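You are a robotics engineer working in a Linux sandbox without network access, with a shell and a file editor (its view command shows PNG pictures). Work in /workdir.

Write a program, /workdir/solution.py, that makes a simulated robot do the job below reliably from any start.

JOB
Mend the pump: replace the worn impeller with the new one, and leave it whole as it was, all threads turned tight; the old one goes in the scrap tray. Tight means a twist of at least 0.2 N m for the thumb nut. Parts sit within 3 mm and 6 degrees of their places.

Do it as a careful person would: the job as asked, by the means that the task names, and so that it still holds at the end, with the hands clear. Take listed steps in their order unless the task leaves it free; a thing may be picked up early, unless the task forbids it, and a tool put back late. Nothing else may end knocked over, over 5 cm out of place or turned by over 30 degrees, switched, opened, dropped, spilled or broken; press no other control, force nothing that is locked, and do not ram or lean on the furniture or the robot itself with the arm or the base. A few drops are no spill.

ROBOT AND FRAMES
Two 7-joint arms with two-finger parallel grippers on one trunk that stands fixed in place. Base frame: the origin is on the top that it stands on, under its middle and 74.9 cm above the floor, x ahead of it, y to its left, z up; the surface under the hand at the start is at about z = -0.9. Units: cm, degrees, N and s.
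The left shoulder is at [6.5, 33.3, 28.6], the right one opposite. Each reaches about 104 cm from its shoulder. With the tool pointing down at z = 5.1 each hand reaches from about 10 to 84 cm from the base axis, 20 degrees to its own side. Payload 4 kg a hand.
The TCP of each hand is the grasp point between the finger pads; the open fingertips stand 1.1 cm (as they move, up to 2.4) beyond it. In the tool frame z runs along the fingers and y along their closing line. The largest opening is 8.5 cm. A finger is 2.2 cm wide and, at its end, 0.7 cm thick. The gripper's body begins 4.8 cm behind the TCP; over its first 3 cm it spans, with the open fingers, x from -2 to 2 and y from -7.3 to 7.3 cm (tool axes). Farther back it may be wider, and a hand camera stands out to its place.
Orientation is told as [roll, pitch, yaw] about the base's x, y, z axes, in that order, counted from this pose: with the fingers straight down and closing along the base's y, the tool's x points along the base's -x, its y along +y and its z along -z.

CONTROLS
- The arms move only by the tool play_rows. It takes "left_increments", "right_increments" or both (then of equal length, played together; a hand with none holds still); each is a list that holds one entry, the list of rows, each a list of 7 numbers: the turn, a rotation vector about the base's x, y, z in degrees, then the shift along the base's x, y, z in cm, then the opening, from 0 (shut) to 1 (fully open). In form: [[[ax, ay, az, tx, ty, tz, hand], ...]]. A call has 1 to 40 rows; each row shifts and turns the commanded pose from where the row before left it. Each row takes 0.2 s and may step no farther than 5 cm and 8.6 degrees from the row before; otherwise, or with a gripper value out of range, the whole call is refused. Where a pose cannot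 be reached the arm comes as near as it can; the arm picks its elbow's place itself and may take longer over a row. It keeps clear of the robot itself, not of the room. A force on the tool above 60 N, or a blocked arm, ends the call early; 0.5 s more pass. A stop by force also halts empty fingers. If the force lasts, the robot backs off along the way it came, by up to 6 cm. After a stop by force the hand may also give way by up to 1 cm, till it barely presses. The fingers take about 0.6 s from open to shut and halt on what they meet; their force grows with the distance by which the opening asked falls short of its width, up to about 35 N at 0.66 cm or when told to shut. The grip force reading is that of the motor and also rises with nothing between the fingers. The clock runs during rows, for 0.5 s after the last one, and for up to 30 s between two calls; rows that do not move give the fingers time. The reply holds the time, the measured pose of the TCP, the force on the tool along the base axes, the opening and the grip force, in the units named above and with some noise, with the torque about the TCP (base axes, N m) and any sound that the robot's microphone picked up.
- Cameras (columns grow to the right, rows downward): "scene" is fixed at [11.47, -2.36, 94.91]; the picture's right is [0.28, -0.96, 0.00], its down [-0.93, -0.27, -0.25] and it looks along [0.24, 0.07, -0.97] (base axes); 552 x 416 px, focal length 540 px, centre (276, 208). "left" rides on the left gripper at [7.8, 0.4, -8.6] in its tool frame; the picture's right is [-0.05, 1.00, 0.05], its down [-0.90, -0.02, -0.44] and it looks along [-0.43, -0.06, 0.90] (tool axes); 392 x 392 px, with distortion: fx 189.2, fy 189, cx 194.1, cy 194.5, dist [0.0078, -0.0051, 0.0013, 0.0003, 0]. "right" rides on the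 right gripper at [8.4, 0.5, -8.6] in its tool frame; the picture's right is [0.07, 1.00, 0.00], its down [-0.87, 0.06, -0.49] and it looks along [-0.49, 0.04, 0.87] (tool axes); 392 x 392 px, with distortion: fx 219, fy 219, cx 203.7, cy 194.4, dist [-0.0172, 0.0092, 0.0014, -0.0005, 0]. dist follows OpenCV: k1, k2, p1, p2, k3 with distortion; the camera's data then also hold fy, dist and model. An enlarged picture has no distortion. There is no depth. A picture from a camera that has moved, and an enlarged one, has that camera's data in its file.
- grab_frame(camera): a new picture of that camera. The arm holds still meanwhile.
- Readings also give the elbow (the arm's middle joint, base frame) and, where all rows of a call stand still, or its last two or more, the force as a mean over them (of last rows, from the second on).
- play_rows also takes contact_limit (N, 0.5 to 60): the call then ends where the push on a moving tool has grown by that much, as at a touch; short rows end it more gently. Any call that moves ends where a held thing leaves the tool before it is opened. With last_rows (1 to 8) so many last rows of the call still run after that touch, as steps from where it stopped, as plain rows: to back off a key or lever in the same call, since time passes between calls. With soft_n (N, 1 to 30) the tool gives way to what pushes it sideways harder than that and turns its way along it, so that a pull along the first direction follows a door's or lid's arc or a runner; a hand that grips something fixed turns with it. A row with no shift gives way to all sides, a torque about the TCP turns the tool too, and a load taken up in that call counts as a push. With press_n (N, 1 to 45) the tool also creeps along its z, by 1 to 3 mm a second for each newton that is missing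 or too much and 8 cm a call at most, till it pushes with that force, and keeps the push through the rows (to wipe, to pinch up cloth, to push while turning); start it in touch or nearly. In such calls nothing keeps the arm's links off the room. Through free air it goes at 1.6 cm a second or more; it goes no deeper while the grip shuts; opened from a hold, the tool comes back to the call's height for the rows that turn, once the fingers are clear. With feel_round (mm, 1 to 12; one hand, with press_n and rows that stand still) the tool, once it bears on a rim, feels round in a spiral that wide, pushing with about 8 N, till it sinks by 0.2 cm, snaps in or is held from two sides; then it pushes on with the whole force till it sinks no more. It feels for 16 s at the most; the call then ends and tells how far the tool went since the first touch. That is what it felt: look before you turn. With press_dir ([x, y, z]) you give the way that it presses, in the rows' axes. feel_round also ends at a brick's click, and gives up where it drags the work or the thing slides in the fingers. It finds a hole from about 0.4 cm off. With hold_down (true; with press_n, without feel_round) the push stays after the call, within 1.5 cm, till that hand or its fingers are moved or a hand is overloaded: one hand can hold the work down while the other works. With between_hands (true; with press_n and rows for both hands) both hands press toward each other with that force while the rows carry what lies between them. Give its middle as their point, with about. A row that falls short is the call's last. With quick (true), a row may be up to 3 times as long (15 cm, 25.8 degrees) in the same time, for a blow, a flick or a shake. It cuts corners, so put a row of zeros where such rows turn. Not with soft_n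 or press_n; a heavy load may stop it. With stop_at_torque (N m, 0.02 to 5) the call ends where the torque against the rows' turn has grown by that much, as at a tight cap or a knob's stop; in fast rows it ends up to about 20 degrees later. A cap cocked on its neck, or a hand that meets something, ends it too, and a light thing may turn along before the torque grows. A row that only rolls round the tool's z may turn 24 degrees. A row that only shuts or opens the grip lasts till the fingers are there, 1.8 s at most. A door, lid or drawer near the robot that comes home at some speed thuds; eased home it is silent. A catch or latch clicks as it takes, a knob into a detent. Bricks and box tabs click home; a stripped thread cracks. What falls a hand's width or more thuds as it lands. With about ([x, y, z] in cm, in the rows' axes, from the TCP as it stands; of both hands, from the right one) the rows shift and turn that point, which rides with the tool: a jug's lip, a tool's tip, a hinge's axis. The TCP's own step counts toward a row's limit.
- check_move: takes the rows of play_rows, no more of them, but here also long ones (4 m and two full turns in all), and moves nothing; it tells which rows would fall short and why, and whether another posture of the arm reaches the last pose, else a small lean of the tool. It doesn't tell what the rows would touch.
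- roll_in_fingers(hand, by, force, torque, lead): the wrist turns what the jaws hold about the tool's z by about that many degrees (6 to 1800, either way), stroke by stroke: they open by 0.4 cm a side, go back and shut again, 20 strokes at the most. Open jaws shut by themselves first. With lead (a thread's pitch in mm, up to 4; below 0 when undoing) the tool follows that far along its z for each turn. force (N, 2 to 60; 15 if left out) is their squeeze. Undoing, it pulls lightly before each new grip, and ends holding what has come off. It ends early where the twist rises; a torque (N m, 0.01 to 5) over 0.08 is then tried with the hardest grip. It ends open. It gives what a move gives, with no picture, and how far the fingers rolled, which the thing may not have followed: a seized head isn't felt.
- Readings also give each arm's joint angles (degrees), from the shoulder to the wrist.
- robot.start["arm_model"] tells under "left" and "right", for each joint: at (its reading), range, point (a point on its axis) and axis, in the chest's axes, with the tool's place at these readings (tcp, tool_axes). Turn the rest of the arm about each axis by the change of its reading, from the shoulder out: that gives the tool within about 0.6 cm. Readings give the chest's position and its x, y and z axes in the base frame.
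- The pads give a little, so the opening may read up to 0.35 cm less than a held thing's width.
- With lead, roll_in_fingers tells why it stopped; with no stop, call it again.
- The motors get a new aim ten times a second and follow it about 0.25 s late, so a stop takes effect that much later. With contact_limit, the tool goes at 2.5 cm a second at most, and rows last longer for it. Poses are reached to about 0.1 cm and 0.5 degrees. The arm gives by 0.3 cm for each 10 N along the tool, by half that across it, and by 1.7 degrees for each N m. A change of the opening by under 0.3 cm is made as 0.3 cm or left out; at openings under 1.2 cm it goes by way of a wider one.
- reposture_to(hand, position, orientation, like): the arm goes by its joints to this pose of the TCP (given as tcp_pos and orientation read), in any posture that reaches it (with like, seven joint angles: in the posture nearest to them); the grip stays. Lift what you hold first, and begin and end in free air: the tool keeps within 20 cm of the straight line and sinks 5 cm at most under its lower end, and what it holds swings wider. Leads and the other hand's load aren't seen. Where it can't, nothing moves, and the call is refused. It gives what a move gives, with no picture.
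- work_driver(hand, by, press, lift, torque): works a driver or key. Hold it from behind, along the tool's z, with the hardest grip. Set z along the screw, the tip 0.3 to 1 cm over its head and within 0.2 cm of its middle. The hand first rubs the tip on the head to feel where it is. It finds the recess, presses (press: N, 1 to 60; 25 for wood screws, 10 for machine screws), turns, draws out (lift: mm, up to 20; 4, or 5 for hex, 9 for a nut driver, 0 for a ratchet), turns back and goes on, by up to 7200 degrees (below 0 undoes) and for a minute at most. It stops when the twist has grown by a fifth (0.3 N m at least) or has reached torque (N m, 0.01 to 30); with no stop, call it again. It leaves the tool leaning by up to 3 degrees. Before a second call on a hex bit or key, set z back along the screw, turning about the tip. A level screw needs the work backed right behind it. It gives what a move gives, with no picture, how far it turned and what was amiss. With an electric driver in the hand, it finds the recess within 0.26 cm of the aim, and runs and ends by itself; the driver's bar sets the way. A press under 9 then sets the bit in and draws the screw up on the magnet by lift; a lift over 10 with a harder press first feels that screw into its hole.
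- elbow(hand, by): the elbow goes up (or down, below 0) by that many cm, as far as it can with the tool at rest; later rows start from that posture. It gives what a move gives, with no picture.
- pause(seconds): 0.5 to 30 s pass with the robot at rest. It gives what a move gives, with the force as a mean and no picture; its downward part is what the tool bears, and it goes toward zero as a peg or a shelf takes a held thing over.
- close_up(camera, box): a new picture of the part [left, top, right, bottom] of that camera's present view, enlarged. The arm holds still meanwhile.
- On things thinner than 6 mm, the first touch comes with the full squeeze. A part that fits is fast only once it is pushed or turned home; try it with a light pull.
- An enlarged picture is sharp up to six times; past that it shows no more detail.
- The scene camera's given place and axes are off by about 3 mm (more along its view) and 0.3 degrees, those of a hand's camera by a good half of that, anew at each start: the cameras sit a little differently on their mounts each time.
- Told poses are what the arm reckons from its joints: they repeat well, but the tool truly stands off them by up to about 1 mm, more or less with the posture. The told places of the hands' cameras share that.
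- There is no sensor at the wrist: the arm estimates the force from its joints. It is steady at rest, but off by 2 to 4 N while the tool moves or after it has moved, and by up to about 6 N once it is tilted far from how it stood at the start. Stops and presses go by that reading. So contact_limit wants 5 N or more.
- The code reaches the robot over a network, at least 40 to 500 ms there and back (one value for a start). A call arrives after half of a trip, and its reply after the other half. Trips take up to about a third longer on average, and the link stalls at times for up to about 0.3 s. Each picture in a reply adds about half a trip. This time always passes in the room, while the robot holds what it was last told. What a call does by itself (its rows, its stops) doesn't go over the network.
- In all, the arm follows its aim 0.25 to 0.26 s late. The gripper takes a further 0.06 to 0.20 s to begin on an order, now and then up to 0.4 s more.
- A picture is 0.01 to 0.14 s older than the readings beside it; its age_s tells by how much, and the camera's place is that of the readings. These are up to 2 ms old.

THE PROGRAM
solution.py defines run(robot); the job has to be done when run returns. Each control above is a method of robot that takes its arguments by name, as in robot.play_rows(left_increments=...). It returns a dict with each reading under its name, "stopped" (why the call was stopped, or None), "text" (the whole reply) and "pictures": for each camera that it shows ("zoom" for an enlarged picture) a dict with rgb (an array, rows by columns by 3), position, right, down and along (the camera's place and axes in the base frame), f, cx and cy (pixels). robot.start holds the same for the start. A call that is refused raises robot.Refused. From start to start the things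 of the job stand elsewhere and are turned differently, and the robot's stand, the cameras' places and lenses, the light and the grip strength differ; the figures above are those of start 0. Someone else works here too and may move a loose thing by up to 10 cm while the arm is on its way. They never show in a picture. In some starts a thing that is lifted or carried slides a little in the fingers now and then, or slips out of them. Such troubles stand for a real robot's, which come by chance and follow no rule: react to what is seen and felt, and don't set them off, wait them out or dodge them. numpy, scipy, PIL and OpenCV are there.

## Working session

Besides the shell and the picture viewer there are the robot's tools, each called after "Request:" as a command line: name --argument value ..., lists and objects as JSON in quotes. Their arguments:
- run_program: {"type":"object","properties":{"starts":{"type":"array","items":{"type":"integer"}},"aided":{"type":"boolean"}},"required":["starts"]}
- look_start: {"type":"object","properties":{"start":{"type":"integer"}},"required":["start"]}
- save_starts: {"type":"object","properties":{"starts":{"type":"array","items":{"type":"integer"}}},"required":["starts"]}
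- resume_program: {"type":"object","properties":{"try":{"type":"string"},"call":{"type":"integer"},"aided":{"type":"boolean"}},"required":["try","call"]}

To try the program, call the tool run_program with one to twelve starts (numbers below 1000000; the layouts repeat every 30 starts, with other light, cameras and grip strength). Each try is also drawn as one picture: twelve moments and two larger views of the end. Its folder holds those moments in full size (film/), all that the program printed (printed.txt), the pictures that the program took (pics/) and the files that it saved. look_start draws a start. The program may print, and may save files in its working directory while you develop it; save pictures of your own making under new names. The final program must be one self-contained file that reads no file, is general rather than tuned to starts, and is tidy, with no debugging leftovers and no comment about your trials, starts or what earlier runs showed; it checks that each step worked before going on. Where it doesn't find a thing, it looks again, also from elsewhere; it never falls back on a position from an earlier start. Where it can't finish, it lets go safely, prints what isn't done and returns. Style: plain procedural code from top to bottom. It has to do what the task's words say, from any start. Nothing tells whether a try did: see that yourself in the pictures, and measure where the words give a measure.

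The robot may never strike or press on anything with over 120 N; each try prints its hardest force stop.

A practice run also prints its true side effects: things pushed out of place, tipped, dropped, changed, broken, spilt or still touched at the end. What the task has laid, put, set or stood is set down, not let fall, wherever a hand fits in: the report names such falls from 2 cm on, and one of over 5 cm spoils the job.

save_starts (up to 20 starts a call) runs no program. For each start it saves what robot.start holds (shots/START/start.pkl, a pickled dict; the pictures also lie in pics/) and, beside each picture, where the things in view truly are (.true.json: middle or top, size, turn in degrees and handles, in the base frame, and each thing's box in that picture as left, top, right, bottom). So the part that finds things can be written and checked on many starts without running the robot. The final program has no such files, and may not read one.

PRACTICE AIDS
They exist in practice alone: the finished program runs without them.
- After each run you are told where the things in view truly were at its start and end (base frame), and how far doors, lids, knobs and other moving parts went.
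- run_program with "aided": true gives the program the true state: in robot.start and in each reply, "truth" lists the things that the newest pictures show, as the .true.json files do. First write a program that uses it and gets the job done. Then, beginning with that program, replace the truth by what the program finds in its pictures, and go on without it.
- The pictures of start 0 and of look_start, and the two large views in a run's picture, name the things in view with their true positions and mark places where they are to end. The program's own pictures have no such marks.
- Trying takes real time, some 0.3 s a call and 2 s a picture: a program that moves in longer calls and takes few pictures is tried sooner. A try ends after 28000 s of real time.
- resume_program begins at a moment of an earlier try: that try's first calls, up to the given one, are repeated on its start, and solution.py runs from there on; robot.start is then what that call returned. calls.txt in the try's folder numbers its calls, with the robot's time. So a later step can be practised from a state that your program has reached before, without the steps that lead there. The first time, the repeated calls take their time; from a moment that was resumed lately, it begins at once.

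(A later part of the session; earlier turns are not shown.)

```bash
cd /workdir && wc -l src/*.py && cat src/a_head.py src/b_vision.py
```

```text
  138 src/a_head.py
  208 src/b_vision.py
  199 src/c_motion.py
  310 src/d_map.py
  289 src/e_look.py
  553 src/f_job.py
 1697 total
"""Mend the pump: take it apart, swap the impeller and build it up again.

Lengths are in cm and angles in degrees. A part's pose is the middle of its
foot and a rotation. Part sizes are nominal; the true scale is measured.
"""
from itertools import combinations, product
from types import SimpleNamespace

import cv2
import numpy as np
from scipy import ndimage
from scipy.spatial.transform import Rotation

UP = np.array([0.0, 0.0, 1.0])
FINGERS_DOWN = np.diag([-1.0, 1.0, -1.0])
SIDE = {"left": 1, "right": -1}
OTHER = {"left": "right", "right": "left"}
FULL_OPENING = 8.5
CAMERA = np.array([8.1, 0.5, -8.6])                 # in the tool's frame, about
UPPER_ARM, FOREARM, WRIST_TO_TCP = 42.1, 31.4, 31.0
NEAREST, FARTHEST = 26.5, 72.3      # wrist from shoulder
STRONG_WITHIN = 44.0                # farther from the shoulder the arm lifts less
STIFFNESS = 22.0                    # of the arm, N per cm
STEEPEST = 58                       # lean of the tool over the table
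TALLEST = 31.0                      # of the things that stand about
HIGHEST = 43.0                      # for the TCP: shelves may hang overhead
CELLS = np.dstack(np.mgrid[-12.0:116, -70.0:71])    # x and y on the map of the table

STUD = 6.35                         # from the pump's axis
PUMP_HEIGHT = 14.39
TRAY_FLOOR, TRAY_RIM = 0.4, 3.2
RING_UNDER = 0.87                   # how far the ring reaches below the cover
VANE_TIP = (2.5, 1.1)               # radius and height
COVER_EYE_POINTS = 80               # edge points on the ends of the cover's ears
PITCH, THREAD = 0.08, 0.48
STROKE = 96                         # of the wrist on a nut
PUSH_FITS = ("cap", "impeller")
SMALL = ("nut", "cap")
PUSH = 42.0                         # N, more than the tightest push fit takes
TIGHT = 0.35                        # N m, with a margin over the 0.2 asked for
ATTEMPTS = 6

# The pump's body: boxes by two corners, and tubes by their radii and heights.
PUMP_BOXES = np.array([
    [(-5.6, -5.1, 0), (5.6, 5.1, .3)],          # plate
    [(-7.5, -1.1, 0), (7.5, 1.1, .6)],          # its tabs
    [(-3.7, -4.9, 0), (3.7, -1.5, 4.3)],        # coil
    [(-3.1, -2, 0), (3.1, 3, 5.8)],             # motor
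    [(.8, 3, 6.2), (2.6, 7.1, 8.1)],            # outlet
    [(3.5, -1.3, 7.9), (7.3, 1.3, 8.7)],        # ears
    [(-7.3, -1.3, 7.9), (-3.5, 1.3, 8.7)],
    [(6, -.35, 8.7), (6.7, .35, 10.7)],         # studs
    [(-6.7, -.35, 8.7), (-6, .35, 10.7)]])
PUMP_TUBES = np.array([
    [(-3.95, 5.8), (3.95, 6.6)],                # floor of the housing
    [(3.3, 6.6), (3.95, 8.45)],                 # its wall
    [(-.4, 6.6), (.4, 9.9)]])                   # shaft

# profile: half section (radius, height); edges: its corners that show as circles;
# grip: the width that the fingers hold and the height down to which they reach;
# under: the same for fingers that come from its foot; rests: the tilts at which it can lie;
# seat: height of its foot in the pump; entry: how far above the seat it first meets the pump;
# period: the turn after which it sits the same way.
SHAPES = {
    "nut": SimpleNamespace(
        profile=[(.3, 0), (.69, 0), (.69, .42), (1.19, .43), (1.25, .55), (1.24, 1.39),
                 (1.16, 1.5), (.3, 1.49)],
        edges=[0, 1, 2, 3, 5, 6, 7], radius=1.25, height=1.5, grip=(2.5, .3), under=(2.5, 1.4),
        rests=(0, 90, 180), seat=9.17, entry=1.05, period=180),
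    "cover": SimpleNamespace(
        profile=[(2.4, 0), (3.95, 0), (3.95, .42), (2.73, .5), (2.72, 2.41), (1.4, 3.33),
                 (1.4, 5.15), (1.51, 5.25), (1.51, 5.58), (1.43, 5.69), (1.05, 5.69),
                 (1.05, 3.1), (2.4, 2.2)],
        edges=[0, 1, 2, 3, 4, 5, 8, 9, 10], radius=3.95, height=5.69, grip=(3.02, 3.55), under=None,
        rests=(0, 115, 180), seat=8.7, entry=1.55, period=360),
    "ring": SimpleNamespace(
        profile=[(3, 0), (3.25, 0), (3.25, .6), (3.92, .6), (3.93, .85), (2.25, .9),
                 (2.24, 1.9), (2.15, 2), (1.84, 2), (1.84, .62), (3, .6)],
        edges=[0, 1, 3, 4, 5, 7, 8, 9], radius=3.95, height=2, grip=(4.5, 1.03), under=(6.5, .55),
        rests=(0, 180), seat=7.83, entry=.65, period=360),
    "cap": SimpleNamespace(
        profile=[(.42, 0), (.88, 0), (.88, 1.35), (.7, 1.51), (0, 1.51), (0, 1), (.42, 1)],
        edges=[0, 1, 2, 3], radius=.9, height=1.5, grip=(1.75, .2), under=(1.75, 1.4),
        rests=(0, 90, 180), seat=9.03, entry=.85, period=360),
    "impeller": SimpleNamespace(
        profile=[(.42, 0), (2.52, 0), (2.52, .25), (.88, .25), (.88, 2.17), (.84, 2.27),
                 (.39, 2.26)],
        edges=[0, 1, 2, 4, 6], radius=2.55, height=2.25, grip=(1.75, 1.35), under=(5.04, 1),
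        rests=(0, 136, 180), seat=6.72, entry=3.15, period=60),
}


# ---------------------------------------------------------------- geometry

def turn(vector):
    return Rotation.from_rotvec(vector, degrees=True).as_matrix()


def spin(yaw):
    return turn([0, 0, yaw])


def heading(vector):
    return np.degrees(np.arctan2(vector[1], vector[0]))


def wrap(angle, period=360):
    return (angle + period / 2) % period - period / 2


def tilt_of(rot):
    return np.degrees(np.arccos(np.clip(rot[2, 2], -1, 1)))


def lean_and_yaw(rot):
    """Split a rotation into a yaw and then a lean (a level rotation vector)."""
    axis = np.cross(UP, rot[:, 2])
    size = np.linalg.norm(axis)
    lean = (axis / size if size > 1e-9 else np.array([1.0, 0, 0])) * tilt_of(rot)
    return lean, heading((turn(-lean) @ rot)[:, 0])


def tip_length(opening):
    """How far the fingertips stand beyond the TCP."""
    return np.sqrt(5.715 ** 2 - (opening / 2 - 0.6) ** 2) - 3.315


def box_distance(points, boxes):
    """How far points are from the nearest of some boxes; below zero inside one."""
    beyond = abs(points[..., None, :] - boxes.mean(1)) - np.ptp(boxes, axis=1) / 2
    return (np.linalg.norm(np.maximum(beyond, 0), axis=-1) + np.minimum(beyond.max(-1), 0)).min(-1)


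def require(condition, complaint):
    if not condition:
        raise RuntimeError(complaint)


# ------------------------------------------------------------------ vision

def project(view, points):
    """Pixel columns and rows of points; far outside for points behind the camera."""
    axes = np.array([view["right"], view["down"], view["along"]], np.float32)
    local = (np.asarray(points) - view["position"]).astype(np.float32) @ axes.T
    depth = np.maximum(local[..., 2], 1e-2)
    x, y = local[..., 0] / depth, local[..., 1] / depth
    if "dist" in view:
        r2 = np.minimum(x * x + y * y, 2.5)
        gain = 1 + view["dist"][0] * r2 + view["dist"][1] * r2 * r2
        x, y = x * gain, y * gain
    u = np.clip(view["cx"] - 0.5 + view["f"] * x, -9999, 9999)
    v = np.clip(view["cy"] - 0.5 + view.get("fy", view["f"]) * y, -9999, 9999)
    return np.float32(u), np.float32(v)


def sample(image, view, points):
    """The image's values at a two-dimensional array of points; zero outside it."""
    return cv2.remap(np.float32(image), *project(view, points), cv2.INTER_LINEAR)


def edge_field(view, blur):
    """Edge strength and direction (as a doubled angle), evened out for contrast."""
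    if "edges" not in view:
        image = cv2.GaussianBlur(np.sqrt(np.float32(view["rgb"]) + 10), (0, 0), 1.1)
        gx, gy = cv2.Sobel(image, -1, 1, 0) / 8, cv2.Sobel(image, -1, 0, 1) / 8
        xx, xy, yy = (gx * gx).sum(2), (gx * gy).sum(2), (gy * gy).sum(2)
        level = 2 * cv2.GaussianBlur(xx + yy, (0, 0), 3.3) + 0.07 ** 2
        view["edges"] = np.dstack([(xx - yy) / level, 2 * xy / level])
    if blur < 0.5:
        return view["edges"]
    return cv2.GaussianBlur(view["edges"], (0, 0), blur) * np.float32(np.hypot(1, blur / 1.2))


def arc(x, radius, height, start=0, span=360, count=48):
    angle = np.radians(start + span * (np.arange(count) + 0.5) / count)
    cos, sin = np.cos(angle), np.sin(angle)
    return np.c_[x + radius * cos, radius * sin, height + 0 * cos, -sin, cos, 0 * cos]


def segment(start, end, count):
    start, end = np.array(start, float), np.array(end, float)
    along = np.tile((end - start) / np.linalg.norm(end - start), (count, 1))
    return np.c_[np.linspace(start, end, count + 2)[1:-1], along]


def outline(kind, eye):
    """Points and tangents of the edges that an eye sees, in the part's frame."""
    if kind == "closed pump":
        nuts = [np.array([x, 0, 0.52]) for x in (STUD, -STUD)]
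        return np.vstack([outline("cover", eye)[:-COVER_EYE_POINTS]]
                         + [outline("nut", eye - at) + np.r_[at, 0, 0, 0] for at in nuts])
    shape = SHAPES[kind]
    lines = [arc(0, *shape.profile[i]) for i in shape.edges]
    for (r0, z0), (r1, z1) in zip(shape.profile, shape.profile[1:]):
        if abs(r0 - r1) < 0.02 and z1 - z0 > 0.41 and np.hypot(*eye[:2]) > 2 * r0:
            graze = np.degrees(np.arccos(r0 / np.hypot(*eye[:2])))
            for side in (graze, -graze):
                foot = spin(heading(eye) + side) @ [r0, 0, 0]
                lines.append(segment(foot + z0 * UP, foot + z1 * UP, 6))
    if kind == "impeller":
        lines += [segment(spin(a) @ [1, y, 1.2], spin(a) @ [2.5, y, 1.0], 6)
                  for a in range(0, 360, 60) for y in (0.1, -0.1)]
    if kind == "cover":
        lines += [segment([x * 3.9, y, .45], [x * 5.7, y, .45], 10)
                  for x in (1, -1) for y in (0.82, -0.82)]
    lines = np.vstack(lines)
    solid = cv2.fillPoly(np.zeros((400, 300), np.uint8),
                         [np.int32(np.round(np.array(shape.profile) * 50)) + [0, 5]], 1)
    solid = cv2.erode(solid, np.ones((3, 3), np.uint8))
    rays = eye - lines[:, :3]
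    rays /= np.linalg.norm(rays, axis=1)[:, None]
    way = lines[:, None, :3] + rays[:, None] * np.geomspace(0.06, 8, 50)[:, None]
    rows = np.clip(np.int32(way[..., 2] * 50 + 5.5), 0, 399)
    columns = np.clip(np.int32(np.hypot(way[..., 0], way[..., 1]) * 50 + 0.5), 0, 299)
    lines = lines[~solid[rows, columns].any(1)]
    if kind == "cover":
        count = COVER_EYE_POINTS // 4
        lines = np.vstack([lines, arc(STUD, .37, .5, count=count), arc(-STUD, .37, .5, count=count),
                           arc(STUD, 1, .45, -110, 220, count), arc(-STUD, 1, .45, 70, 220, count)])
    return lines


def seen_edges(view, kind, scale, pos, rot):
    """Edge points about pos that this view shows, and the field's value on a true edge."""
    lines = outline(kind, rot.T @ (view["position"] - pos) / scale)
    points, tangents = scale * lines[:, :3] @ rot.T, lines[:, 3:] @ rot.T
    u, v = project(view, pos + points)
    u2, v2 = project(view, pos + points + 0.05 * tangents)
    angle = 2 * np.arctan2(v2 - v, u2 - u)
    rows, columns = view["rgb"].shape[:2]
    shown = (u > 2) & (u < columns - 3) & (v > 2) & (v < rows - 3)
    if "tool" in view:
        tcp, axes, opening = view["tool"]
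        eye, ends = (view["position"] - tcp) @ axes, (pos + points - tcp) @ axes
        way = np.linspace(eye + 0 * ends, ends, 60)
        y = abs(way[..., 1]) - opening / 2
        shown &= ~((abs(way[..., 0]) < 1.15) & (y > -0.03) & (y < 1.3)
                   & (way[..., 2] < tip_length(opening))).any(0)
    return points[shown], -np.c_[np.cos(angle), np.sin(angle)][shown]


def agreement(view, field, points, expected):
    """For each row of points, how well they lie on edges of the right direction."""
    if len(expected) < 20:
        return np.zeros(len(points))
    return np.einsum("ijk,jk->i", sample(field, view, points), expected) / len(expected)


def pixels_per_cm(view, point):
    return view["f"] / max(1.0, (point - view["position"]) @ view["along"])


def fit(views, kind, scale, pos, rot, shift, twist=(0, 0, 0), growth=0.0, axes=None):
    """Refine a pose by a shrinking random search.

    shift and twist (along axes) and growth are the expected errors of the
    position, the rotation and the scale.
    """
    axes = np.eye(3) if axes is None else axes
    random = np.random.default_rng(0)
    prior = np.r_[shift, twist, growth].astype(float)
    free = prior > 0
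    middle = np.array([0, 0, SHAPES[kind].height / 2 if kind in SHAPES else 0]) * scale
    centre = pos + rot @ middle
    mean, spread = np.zeros(7), np.diag(prior[free] ** 2)
    for blur in (0.12, 0.06, 0.03, 0.012, 0):
        turned = turn(axes @ mean[3:6])
        now = centre + axes @ mean[:3] - turned @ rot @ middle
        edges = [seen_edges(view, kind, scale, now, turned @ rot) for view in views]
        fields = [edge_field(view, blur * pixels_per_cm(view, centre)) for view in views]
        for _ in range(4):
            tries = np.tile(mean, (200, 1))
            tries[1:, free] = random.multivariate_normal(mean[free], spread, 199)
            turns = turn(tries[:, 3:6] @ axes.T) * (1 + tries[:, 6, None, None])
            scores = np.zeros(len(tries))
            centres = centre + tries[:, :3] @ axes.T
            for view, field, (points, expected) in zip(views, fields, edges):
                moved = (points @ turned - rot @ middle) @ turns.transpose(0, 2, 1)
                scores += agreement(view, field, moved + centres[:, None], expected) / len(views)
            order = np.argsort(0.004 * ((tries[:, free] / prior[free]) ** 2).sum(1) - scores)
            steps = tries[order[:20]][:, free] - mean[free]
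            spread = 0.3 * spread + 0.8 * steps.T @ steps / len(steps)
            mean = tries[order[:10]].mean(0)
    rot = turn(axes @ mean[3:6]) @ rot
    return SimpleNamespace(pos=centre + axes @ mean[:3] - rot @ middle * (1 + mean[6]), rot=rot,
                           scale=scale * (1 + mean[6]), score=scores[order[0]])


def colour_points(view, kind, scale, pos, rot):
    """Points about pos that a view shows within a part's outline, and some just outside it."""
    rim = scale * rim_points(kind)
    inside = (0.85 * rim + 0.15 * rim.mean(0)) @ rot.T
    rim = rim @ rot.T
    hull = rim[cv2.convexHull(np.c_[project(view, pos + rim)], returnPoints=False)[:, 0]]
    ray = pos - view["position"]
    outward = np.cross(ray, np.cross(hull - rim.mean(0), ray))
    return inside, hull + 0.6 * outward / np.linalg.norm(outward + 1e-9, axis=1)[:, None]


def sweep(views, kind, scale, guesses, span, colour=None, step=0.15):
    """Poses, each shifted level to its best place within +-span; the best comes first.

    With a colour, it also counts how well that colour fills the outline and ends there.
    """
    steps = np.linspace(-span, span, 2 * int(span / step) + 1)
    shifts = np.array([[(x, y, 0)] for x in steps for y in steps], np.float32)
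    fields = [edge_field(view, step / 2 * pixels_per_cm(view, guesses[0][0])) for view in views]
    masks = [colour and np.float32(colour_mask(view, colour)) for view in views]
    found = []
    for pos, rot in guesses:
        scores = 0
        for view, field, mask in zip(views, fields, masks):
            points, expected = seen_edges(view, kind, scale, pos, rot)
            some = slice(None, None, 1 + len(points) * len(shifts) // 200000)
            scores += agreement(view, field, pos + shifts + points[some], expected[some])
            if colour:
                inside, outside = colour_points(view, kind, scale, pos, rot)
                scores += 0.7 * sample(mask, view, pos + shifts + inside[::5]).mean(1)
                scores -= 0.3 * sample(mask, view, pos + shifts + outside).mean(1)
        found.append((scores.max(), pos + shifts[scores.argmax(), 0], rot))
    return [each[1:] for each in sorted(found, key=lambda each: -each[0])]


def tint(view):
    """Log ratios red to green and green to blue, and the brightness."""
    if "tint" not in view:
        image = cv2.GaussianBlur(np.float32(view["rgb"]), (0, 0), 0.8)
        logs = np.log(image + 8)
        view["tint"] = logs[..., 0] - logs[..., 1], logs[..., 1] - logs[..., 2], image.max(2)
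    return view["tint"]


def colour_mask(view, colour):
    red, green, light = tint(view)
    if colour == "red":
        least = np.clip(np.percentile(red, 70) + 0.3, 0.55, 0.85)
        return (red > least) & (green < red) & (light > 40)
    if colour == "blue":
        return (red + green < -0.55) & (red < -0.15) & (light > 25)
    if colour == "yellow":
        return (green > 0.6) & (red > -0.05) & (green > 2.5 * red) & (light > 50)
    if colour == "brown":
        return (red > 0.15) & (red < 0.8) & (green > 0) & (green < 0.6)
    return (abs(red) < 0.22) & (abs(green) < 0.25) & (light > 55)
```

```bash
cd /workdir && cat src/c_motion.py src/d_map.py
```

```text
# --------------------------------------------------------- arms and cameras

def order(job, control, **arguments):
    """Call a control of the robot and keep its readings."""
    job.now = getattr(job.robot, control)(**arguments)
    job.sounds += str(job.now.get("heard", ""))
    return job.now


def tool(job, hand):
    """The TCP and the tool's axes; the hands' readings are made to agree at the pump."""
    angles = Rotation.from_euler("xyz", job.now[hand + "_orientation"], degrees=True)
    return job.now[hand + "_tcp_pos"] + job.arm_error[hand], angles.as_matrix() @ FINGERS_DOWN


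def shoulder(job, hand):
    model = job.start["arm_model"][hand]["point"]
    return np.array([model[0][0], model[0][1], model[1][2]]) + job.start["chest position"]


def corrected(job, camera, picture):
    """A picture with its camera's measured place and, for a hand's, the fingers' pose."""
    view = dict(picture)
    if camera in SIDE:
        tcp, axes = tool(job, camera)
        view["position"] = view["position"] + axes @ job.mount_error[camera] + job.arm_error[camera]
        view["tool"] = (tcp, axes, job.now[camera + "_width"])
    return view


def wide_view(job, camera):
    return corrected(job, camera, job.robot.grab_frame(camera=camera)["pictures"][camera])


def close_view(job, camera, point, radius):
    """An enlarged picture of the ball about a point."""
    view = dict(job.first_views[camera])
    if camera in SIDE:
        (tcp0, axes0, _), (tcp, axes) = view["tool"], tool(job, camera)
        view["position"] = tcp + axes @ axes0.T @ (view["position"] - tcp0)
        for name in ("right", "down", "along"):
            view[name] = axes @ axes0.T @ view[name]
    rows, columns = view["rgb"].shape[:2]
    half = np.clip(radius * pixels_per_cm(view, point), 20, rows / 2)
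    u, v = project(view, point)
    u, v = np.clip(u, half, columns - half), np.clip(v, half, rows - half)
    box = [int(u - half), int(v - half), int(u + half), int(v + half)]
    return corrected(job, camera, job.robot.close_up(camera=camera, box=box)["pictures"]["zoom"])


def row(job, hand, shift=(0, 0, 0), rotation=(0, 0, 0)):
    return [float(x) for x in (*rotation, *shift, job.opening[hand] / FULL_OPENING)]


def play(job, hand, rows, **options):
    """Play rows with one hand; give the reason if they were stopped."""
    for first in range(0, len(rows), 40):
        increments = {hand + "_increments": [rows[first:first + 40]]}
        reply = order(job, "play_rows", **increments, **options)
        if job.held and job.held.hand == hand and reply[hand + "_width"] < 0.5:
            job.held.part.pos, job.held.part.place, job.held = tool(job, hand)[0], "lost", None
            raise RuntimeError("the part slipped out of the fingers")
        if reply["stopped"] or "out of reach" in reply["text"]:
            return reply["stopped"] or "out of reach"
    return ""


def set_opening(job, hand, opening):
    job.opening[hand] = min(opening, FULL_OPENING)
    play(job, hand, [row(job, hand)] * 2)


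def poses_between(job, hand, start, goal):
    """Poses that lead round the shoulder, with the yaw that keeps the wrist in its range."""
    base = shoulder(job, hand)
    (lean0, yaw0), (lean1, yaw1) = (lean_and_yaw(axes @ FINGERS_DOWN) for _, axes in (start, goal))
    from_base, to_base = start[0] - base, goal[0] - base
    swing = wrap(heading(to_base) - heading(from_base))
    yaw = wrap(yaw1 - yaw0)
    if abs(yaw) > 10 or abs(swing) > 10:
        wrist = -SIDE[hand] * job.now[hand + "_joint angles"][6] - swing
        yaw = wrap(wrist + yaw) - wrist
    count = int(max(np.linalg.norm(goal[0] - start[0]) / 3.3,
                    (abs(yaw) + np.linalg.norm(lean1 - lean0)) / 8)) + 1
    unswung = spin(-swing) @ to_base
    return [(base + spin(t * swing) @ (from_base + t * (unswung - from_base)),
             turn(lean0 + t * (lean1 - lean0)) @ spin(yaw0 + t * yaw) @ FINGERS_DOWN)
            for t in np.linspace(0, 1, count + 1)]


def steps_between(poses):
    """The shifts and turns that lead from each pose to the next."""
    return [(pos1 - pos0, Rotation.from_matrix(axes1 @ axes0.T).as_rotvec(degrees=True))
            for (pos0, axes0), (pos1, axes1) in zip(poses, poses[1:])]


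def can_follow(job, hand, poses):
    some = np.unique(np.linspace(0, len(poses) - 1, 41).round().astype(int))
    rows = [row(job, hand, *step) for step in steps_between([poses[i] for i in some])]
    return "would fall short" not in job.robot.check_move(**{hand + "_increments": [rows]})["text"]


def follow(job, hand, poses):
    """Move through poses, the first of which is the present one."""
    rows = []
    for shift, rotation in steps_between(poses):
        count = int(np.ceil(max(np.linalg.norm(shift) / 4.2, np.linalg.norm(rotation) / 8.5) - 1e-6))
        if count:
            rows += [row(job, hand, shift / count, rotation / count)] * count
    stopped = play(job, hand, rows + [row(job, hand)])
    require(not stopped, f"the {hand} arm was stopped on its way: {stopped}")
    require(np.linalg.norm(tool(job, hand)[0] - poses[-1][0]) < 1.0, f"the {hand} arm fell short")


def move(job, hand, pos, axes):
    follow(job, hand, poses_between(job, hand, tool(job, hand), (np.array(pos, float), axes)))


def settle(job, hand, pos, axes):
    """Take out the last error of a pose in free air."""
    for _ in range(3):
        now, now_axes = tool(job, hand)
        if np.linalg.norm(now - pos) < 0.06 and np.linalg.norm(now_axes - axes) < 0.012:
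            return
        follow(job, hand, [(now, now_axes), (pos, axes)])


def creep(job, hand, shift, limit, step=0.2):
    """Shift slowly till the push has grown by limit; tell whether it has."""
    count = int(np.linalg.norm(shift) / step) + 1
    return bool(play(job, hand, [row(job, hand, shift / count)] * count, contact_limit=limit))


def touch(job, hand, way, depth, expected, step=0.2):
    """Go up to depth along a way till contact; a touch before the expected one is tried twice."""
    start, gone = tool(job, hand)[0], 0.0
    for _ in range(3):
        touched = creep(job, hand, way * (depth - gone), 6, step)
        before, gone = gone, (tool(job, hand)[0] - start) @ way
        if not touched or gone > expected - 0.2 or 0 < before > gone - 0.05:
            break
    return touched, gone


def raise_elbow(job, hand, slack=7):
    """Bring the elbow back over the line from the shoulder to the wrist if it has swung out."""
    tcp, axes = tool(job, hand)
    base = shoulder(job, hand)
    across = spin(heading(tcp - WRIST_TO_TCP * axes[:, 2] - base))[:, 1]
    if abs((job.now[hand + "_elbow"] - base) @ across) > slack:
        try:
            order(job, "elbow", hand=hand, by=30)
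        except job.robot.Refused:
            pass


def roomy(job, hand, pos):
    """The nearest place at which the hand can turn without meeting the robot's own columns."""
    outward = (pos - shoulder(job, hand)) * (1, 1, 0)
    pos = pos + outward * max(0, 22 / np.linalg.norm(outward) - 1)
    return np.r_[max(pos[0], 22), pos[1:]] if SIDE[hand] * pos[1] < 12 else pos


def route(job, hand, goal, lean_kept):
    """Poses that lead up, over all that stands in the way, and down to a goal."""
    start, corners = tool(job, hand), []
    for pos, axes in (start, goal):
        lean, yaw = lean_and_yaw(axes @ FINGERS_DOWN)
        corners.append((roomy(job, hand, pos), turn(lean_kept * lean) @ spin(yaw) @ FINGERS_DOWN))
    poses = [pose for ends in zip([start] + corners, corners + [goal])
             for pose in poses_between(job, hand, *ends)]
    grid = widen(obstacles(job, "column"), 3) if job.mapped else np.full(CELLS.shape[:2], TALLEST)
    lowest = min(start[0][2], goal[0][2])
    needed = np.array([max(lowest, clear_height(job, hand, *pose, grid)) for pose in poses])
    needed = np.maximum(ndimage.maximum_filter1d(needed, 3), [pos[2] for pos, _ in poses])
    heights = np.minimum(np.maximum.accumulate(needed), np.maximum.accumulate(needed[::-1])[::-1])
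    lifted = [(np.r_[pos[:2], min(height, max(pos[2], highest_reach(job, hand, pos, axes)))], axes)
              for (pos, axes), height in zip(poses, heights)]
    return [start] + lifted + [goal]


def travel(job, hand, pos, axes):
    """Go to a pose by the first route that the arm can follow; tell whether there was one."""
    for lean_kept in (1, 0.5, 0):
        poses = route(job, hand, (pos, axes), lean_kept)
        if can_follow(job, hand, poses):
            follow(job, hand, poses)
            raise_elbow(job, hand)
            return True
        raise_elbow(job, hand, 3)
    return False


def highest_reach(job, hand, pos, axes):
    wrist = pos - WRIST_TO_TCP * axes[:, 2] - shoulder(job, hand)
    room = np.sqrt(max(0, (FARTHEST + 0.5) ** 2 - wrist[:2] @ wrist[:2]))
    return min(HIGHEST, pos[2] - wrist[2] + room)


# ---------------------------------------------------------- map of the table

def level(height):
    return np.dstack([CELLS, np.full(CELLS.shape[:2], height)])


def distances(point):
    return np.linalg.norm(CELLS - point[:2], axis=2)


def read_map(grid, points):
    cell = np.clip(np.int32(np.round(points[..., :2] - CELLS[0, 0])), 0, np.array(grid.shape) - 1)
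    return grid[cell[..., 0], cell[..., 1]]


def widen(grid, radius):
    across = np.arange(-int(radius), int(radius) + 1)
    return cv2.dilate(np.float32(grid), np.uint8(np.hypot(*np.meshgrid(across, across)) <= radius))


def unhidden(view):
    """The pixels that the dark gripper doesn't cover."""
    light = tint(view)[2]
    if "tool" not in view:
        return light >= 0
    dark = light < 0.45 * np.median(light)
    dark[:len(dark) // 2] = False
    labels = ndimage.label(dark)[0]
    return ~ndimage.binary_dilation(dark & np.isin(labels, labels[-1]), iterations=4)


def colour_share(views, colour, height):
    """For each cell, the share of the views that see this colour at that height over it."""
    shares = 0
    for view in views:
        shown = unhidden(view)
        masks = np.dstack([shown & colour_mask(view, colour), shown])
        shares += sample(cv2.blur(np.float32(masks), (3, 3)), view, level(height))
    return shares[..., 0] / (shares[..., 1] + 1)


def spots(share, radius, count):
    """The strongest patches of about this radius, as (strength, place)."""
    strength = (ndimage.gaussian_filter(share, 0.45 * radius)
                - ndimage.gaussian_filter(share, 1.4 * radius))
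    found = []
    peaks = np.argwhere((strength == ndimage.maximum_filter(strength, 5)) & (strength > 0.04))
    for x, y in sorted(peaks, key=lambda peak: -strength[tuple(peak)])[:count]:
        weights = np.maximum(strength - strength[x, y] / 2, 0) * (distances(CELLS[x, y]) < 2 * radius)
        found.append((strength[x, y], np.tensordot(weights, CELLS, 2) / weights.sum()))
    return found


def table_mask(view, known):
    """The pixels that have the colour which the known cells mostly have in this view."""
    red, green, light = tint(view)
    warm = (red + green > 0.12) & (light > 30) & unhidden(view)
    values = sample(np.dstack([red, green, warm]), view, level(0))[known]
    values = values[values[:, 2] > 0.99, :2]
    if len(values) < 100:
        return np.zeros_like(light)
    usual = np.median(values, axis=0)
    along = (red * usual[0] + green * usual[1]) / (usual @ usual)
    across = (green * usual[0] - red * usual[1]) / (usual @ usual)
    mask = warm & (along > 0.55) & (along < 1.6) & (abs(across) < 0.25)
    return np.float32(ndimage.binary_dilation(ndimage.binary_erosion(mask, iterations=2)))


def map_table(job):
    """Find the bare table, and how high things may stand: a ray that ends on it passes none."""
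    known = (CELLS[..., 0] > 5) & (CELLS[..., 0] < 50) & (abs(CELLS[..., 1]) < 35)
    masks = [table_mask(view, known) for view in job.views]
    heights = np.arange(0, TALLEST + 1)
    votes = np.array([sum(sample(mask, view, level(z)) for mask, view in zip(masks, job.views))
                      for z in heights])
    labels = ndimage.label(ndimage.binary_opening(votes[0] > 1.5, iterations=1))[0]
    job.bare = (labels > 0) & np.isin(labels, labels[known])
    hull = cv2.convexHull(np.int32(np.argwhere(job.bare)[:, ::-1]))
    top = cv2.fillConvexPoly(np.zeros(known.shape, np.uint8), hull, 1)
    job.inside = ndimage.distance_transform_edt(np.pad(top, 1))[1:-1, 1:-1]
    votes[-1] = 2
    job.heights = heights[(votes > 1.5).argmax(0)]


def find_pump(job):
    """The best fit of the closed pump to two red spots at the height of its nuts."""
    nuts = spots(colour_share(job.views, "red", 10.5) * (job.inside > 3), 1.3, 8)
    fits = []
    for (_, one), (_, two) in combinations(nuts, 2):
        scale = np.linalg.norm(one - two) / (2 * STUD)
        pos = np.r_[(one + two) / 2, SHAPES["cover"].seat * scale - 0.5]
        if 0.85 < scale < 1.3 and read_map(job.heights, pos) > 8:
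            rot = spin(heading(one - two))
            fits.append(fit(job.views, "closed pump", scale, pos, rot, (.4, .4, .6), (0, 0, 4), .03))
    pump = max(fits, key=lambda found: found.score, default=None)
    require(pump and pump.score > 0.08, "the pump isn't seen")
    outlets = pump.pos + pump.scale * np.array([[(1.7, 6, -1.7), (-1.7, -6, -1.7)]]) @ pump.rot.T
    light = np.array([sample(tint(view)[2], view, outlets)[0] for view in job.views])
    job.pump_rot = pump.rot @ spin(180 * light[light.min(1) > 0].sum(0).argmin())
    job.scale = pump.scale
    job.pump = pump.pos - SHAPES["cover"].seat * pump.scale * UP


def find_tray(job, views):
    """Note the middle, size and turn of the large red patch."""
    floor, rim = (colour_share(views, "red", job.pump[2] + height) for height in (0.8, 2.4))
    share = np.minimum(floor, rim) * (job.inside > 0)
    trays = spots(share, 6, 1)
    require(trays and trays[0][0] > 0.08, "the scrap tray isn't seen")
    near = distances(trays[0][1]) < 11
    red = ndimage.binary_fill_holes(near & (share > 0.45 * share[near].max()))
    red = ndimage.binary_opening(red, iterations=2)
    require(red.sum() > 50, "the scrap tray isn't seen")
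    middle, size, yaw = cv2.minAreaRect(np.float32(CELLS[red]))
    job.tray = SimpleNamespace(pos=np.r_[middle, job.pump[2]], rot=spin(yaw),
                               half=np.clip(np.array(size) / 2 + 0.2, 4.6, 7.2))


def beyond_tray(job, points):
    """How far points are outside the tray's walls; below zero within them."""
    local = (points[..., :2] - job.tray.pos[:2]) @ job.tray.rot[:2, :2]
    return (abs(local) - job.tray.half).max(-1)


def clearance(job, points):
    """How far points are from the pump with the parts in it, and from the tray's walls."""
    local = (points - job.pump) @ job.pump_rot / job.scale
    tubes = [(0, PUMP_TUBES)]
    for part in job.parts.values():
        if part.place == "pump":
            shape = SHAPES[part.kind]
            corners = shape.profile + [VANE_TIP] * (part.kind == "impeller")
            tubes.append((part.stud, np.array([[(-r, 0), (r, z)] for r, z in corners]) + (0, shape.seat)))
    gaps = [box_distance(np.stack([np.hypot(local[..., 0] - x, local[..., 1]), local[..., 2]], -1), each)
            for x, each in tubes] + [box_distance(local, PUMP_BOXES)]
    wall = np.maximum(abs(beyond_tray(job, points)) - 0.35, points[..., 2] - job.pump[2] - TRAY_RIM)
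    return np.minimum(job.scale * np.min(gaps, axis=0), wall)


def footprint(job, part):
    """The cells under a part."""
    shape = SHAPES[part.kind]
    cells = distances(middle_of(job, part)) < shape.radius * job.scale + 0.4
    if part.kind == "cover":
        x, y = np.moveaxis((CELLS - part.pos[:2]) @ part.rot[:2, :2] / job.scale, 2, 0)
        cells |= (abs(x) < 7.5) & (abs(y) < 1.3) & (distances(part.pos) < 9)
    return cells


def size_of(job, part):
    return (STUD + 1 if part.kind == "cover" else SHAPES[part.kind].radius) * job.scale


def middle_of(job, part):
    return part.pos + part.rot[:, 2] * SHAPES[part.kind].height * job.scale / 2


def resting(job, part, place, rot, floor):
    """The pose of a part, so turned, that is over a place and touches the floor."""
    height = SHAPES[part.kind].height * job.scale
    lowest = job.scale * (rim_points(part.kind) @ rot[2]).min()
    return np.r_[place[:2] - rot[:2, 2] * height / 2, floor - lowest], rot


def obstacles(job, *left_out):
    """The height of all that stands on the table; the job's things as they are now."""
    grid = np.where(job.heights > 0, job.heights, -9.0)
    things = [("tray", beyond_tray(job, CELLS) < 0.7, TRAY_RIM),
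              ("foot", distances([0, 0]) < 6.5, 13), ("column", distances([-2, 0]) < 3.5, HIGHEST)]
    things += [("column", distances(shoulder(job, hand)) < 6.3, TALLEST) for hand in SIDE]
    x, y = np.moveaxis((CELLS - job.pump[:2]) @ job.pump_rot[:2, :2] / job.scale, 2, 0)
    things += [("pump", cells, height * job.scale) for cells, height in (
        ((abs(x) < 5.7) & (abs(y) < 5.2), 0.5),                 # plate
        ((abs(x) < 4) & (y > -6.5) & (y < 0), 5.6),             # motor
        ((abs(x - 1.7) < 1.1) & (y > 0) & (y < 7.2), 8.1),      # outlet
        ((abs(x) < 7.7) & (abs(y) < 1.4), 10.7),                # ears and nuts
        (np.hypot(x, y) < 4, 10.6),                             # housing
        (np.hypot(x, y) < 2.8 * (job.parts["cover"].place == "pump"), PUMP_HEIGHT))]
    things += [(part.name, footprint(job, part), 2 * (middle_of(job, part)[2] - job.pump[2]))
               for part in job.parts.values() if part.place in ("table", "astray")]
    for name, cells, height in things:
        if name not in left_out:
            grid[cells] = np.maximum(grid[cells], job.pump[2] + height)
    return grid


# ---------------------------------------------------------------- planning

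def arm_joints(job, hand, pos, axes):
    """Shoulder, elbow and wrist, with the elbow up."""
    base, wrist = shoulder(job, hand), pos - WRIST_TO_TCP * axes[:, 2]
    span = np.linalg.norm(wrist - base)
    along = (wrist - base) / span
    upward = UP - along * along[2]
    ahead = np.clip((UPPER_ARM ** 2 - FOREARM ** 2 + span ** 2) / (2 * span), 0, UPPER_ARM)
    rise = np.sqrt(UPPER_ARM ** 2 - ahead ** 2) / np.linalg.norm(upward)
    return base, base + ahead * along + rise * upward, wrist


def body_points(job, hand, pos, axes, opening):
    """Points on the underside of the gripper, its camera and the arm."""
    half = opening / 2
    corners = [(x * across, y, z) for x in (1, -1) for across, y, z in (
        (1.1, half + .7, tip_length(opening)), (1.1, half + 1.35, 0), (1.5, half + 2.2, -2.5),
        (1.9, half + 3, -3.2), (2, min(half + 4.5, 7.3), -5.5), (2, 1.5, -4.8))]
    corners += [(6.5, 1.6, -8.5), (10, 1.6, -8.5), (-5.3, 2, -8.5), (8.4, 4.6, -14), (4, 4.6, -14)]
    corners += [(x, 3.3, z) for x in (3.3, -3.3) for z in (-18, -25)]
    corners = np.vstack([corners, np.multiply(corners, (1, -1, 1))])
    base, elbow, wrist = arm_joints(job, hand, pos, axes)
    links = np.vstack([np.linspace((base + elbow) / 2, elbow, 5), np.linspace(elbow, wrist, 7)])
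    across = np.cross(UP, wrist - base)
    across *= 4 / np.linalg.norm(across)
    return np.vstack([pos + corners @ axes.T] + [links + side * across - 5 * UP for side in (1, 0, -1)])


def finger_points(width, gap):
    """Points all over the fingers as they close from a gap to a width, and on the palm."""
    section = np.array([(1.1, gap / 2, -4.8), (1.1, gap / 2, 0), (1.1, width / 2 + .2, tip_length(width)),
                        (1.1, gap / 2 + .7, tip_length(gap)), (1.1, gap / 2 + 1.35, 0),
                        (1.5, gap / 2 + 2.2, -2.5), (2, min(gap / 2 + 4.5, 7.3), -5.5), (2, 0, -4.8)])
    line = np.linspace(section[:-1], section[1:], 4, endpoint=False).reshape(-1, 3)
    return np.vstack([line * (x, y, 1) for x in (-1, 0, 1) for y in (-1, 1)])


def clear_height(job, hand, pos, axes, grid):
    """The height of the TCP at which the arm and its load pass over all below."""
    points = body_points(job, hand, pos, axes, job.now[hand + "_width"])
    points = np.vstack([points, pos + 2.4 * axes[:, 2]])
    if job.held and job.held.hand == hand:
        load = job.scale * rim_points(job.held.part.kind) @ job.held.rot.T + job.held.pos
        points = np.vstack([points, pos + load @ axes.T])
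    return pos[2] + np.max(np.maximum(read_map(grid, points), 1.5) - points[:, 2]) + 2


def rim_points(kind):
    """Points all round a part, in its own frame."""
    lines = [arc(0, *corner, count=12) for corner in SHAPES[kind].profile]
    if kind == "cover":
        lines += [arc(x, 1, 0, count=6) for x in (STUD, -STUD)]
    return np.vstack(lines)[:, :3]


def margins(job, *left_out):
    """The obstacles, ever wider, each with the cost of coming that near."""
    grid = obstacles(job, *left_out)
    return [(widen(grid, radius), cost) for radius, cost in ((0, 8), (1.5, 3), (3, 1), (5, .3))]


def pose_cost(job, hand, pos, axes, opening, zones, swing=0):
    """How awkward a pose is, with the tool also rolled by swing to either side."""
    if swing:
        return max(pose_cost(job, hand, pos, axes @ spin(roll), opening, zones)
                   for roll in np.linspace(-swing, swing, 5))
    base, elbow, wrist = arm_joints(job, hand, pos, axes)
    reach = np.linalg.norm(wrist - base)
    twist = abs(wrap(lean_and_yaw(axes @ FINGERS_DOWN)[1] + 180 - heading(wrist - base)))
    if (not NEAREST < reach < FARTHEST or twist > 158
            or np.linalg.norm((pos - base)[:2]) < (22 if pos[2] > 16 else 10)
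            or (wrist - elbow) @ axes[:, 2] < -0.3 * FOREARM):
        return np.inf
    points = body_points(job, hand, pos, axes, opening)
    if points[:, 2].min() < job.pump[2] + 0.05:
        return np.inf
    cost = 0.5 * (twist / 130) ** 4 + 0.08 * max(0, 33 - reach, reach - 66)
    cost += 0.08 * max(0, -SIDE[hand] * pos[1] - 10)
    cost += 0.3 * max(0, 20 - np.linalg.norm((wrist - shoulder(job, OTHER[hand]))[:2]))
    cost += sum(15 for side, at, way, radius in job.blocked if side == hand
                and np.linalg.norm(at - pos) < radius and np.linalg.norm(way - axes) < 0.55)
    for grid, weight in zones:
        cost += weight * np.sqrt(np.clip(read_map(grid, points) + 0.5 - points[:, 2], 0, 1).sum())
    return cost


def cheapest(options, complaint):
    """The rest of the option that begins with the lowest cost."""
    best = min(options, key=lambda option: option[0], default=[np.inf])
    require(np.isfinite(best[0]), complaint)
    return best[1:]


def make_room(job, hand, pos):
    """Move the other hand aside, over the table, if it is near this arm's way."""
    other, base = OTHER[hand], shoulder(job, OTHER[hand])
    way = [at[:2] for at, _ in poses_between(job, hand, tool(job, hand), (pos, tool(job, hand)[1]))]
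    busy = np.linspace(np.broadcast_to(shoulder(job, hand)[:2], (len(way), 2)), way, 8)
    here = tool(job, other)[0]
    places = [np.r_[(base + spin(angle * SIDE[other]) @ [radius, 0, 0])[:2], HIGHEST]
              for radius in (24, 32, 42) for angle in range(-20, 81, 20)]
    options = []
    for at in [here] + [at for at in places if read_map(job.inside, at) > 9]:
        arm = np.linspace(base[:2], at[:2], 6)[2:]
        gap = np.linalg.norm(busy.reshape(-1, 1, 2) - arm, axis=2).min()
        if at is here and gap > 27:
            return
        options.append((0.05 * np.linalg.norm(at - here) - min(gap, 34), at))
    for _, at in sorted(options, key=lambda option: option[0]):
        if at is here or travel(job, other, at, spin(heading(at - base) + 180) @ FINGERS_DOWN):
            return


def go(job, hand, pos, axes):
    """Take a hand to a pose; one that it can't get to is avoided from then on."""
    make_room(job, hand, pos)
    job.hand = hand
    if not travel(job, hand, pos, axes):
        job.blocked.append((hand, pos, axes, 12))
        make_room(job, OTHER[hand], tool(job, OTHER[hand])[0])
        raise RuntimeError(f"the {hand} arm finds no way")
```

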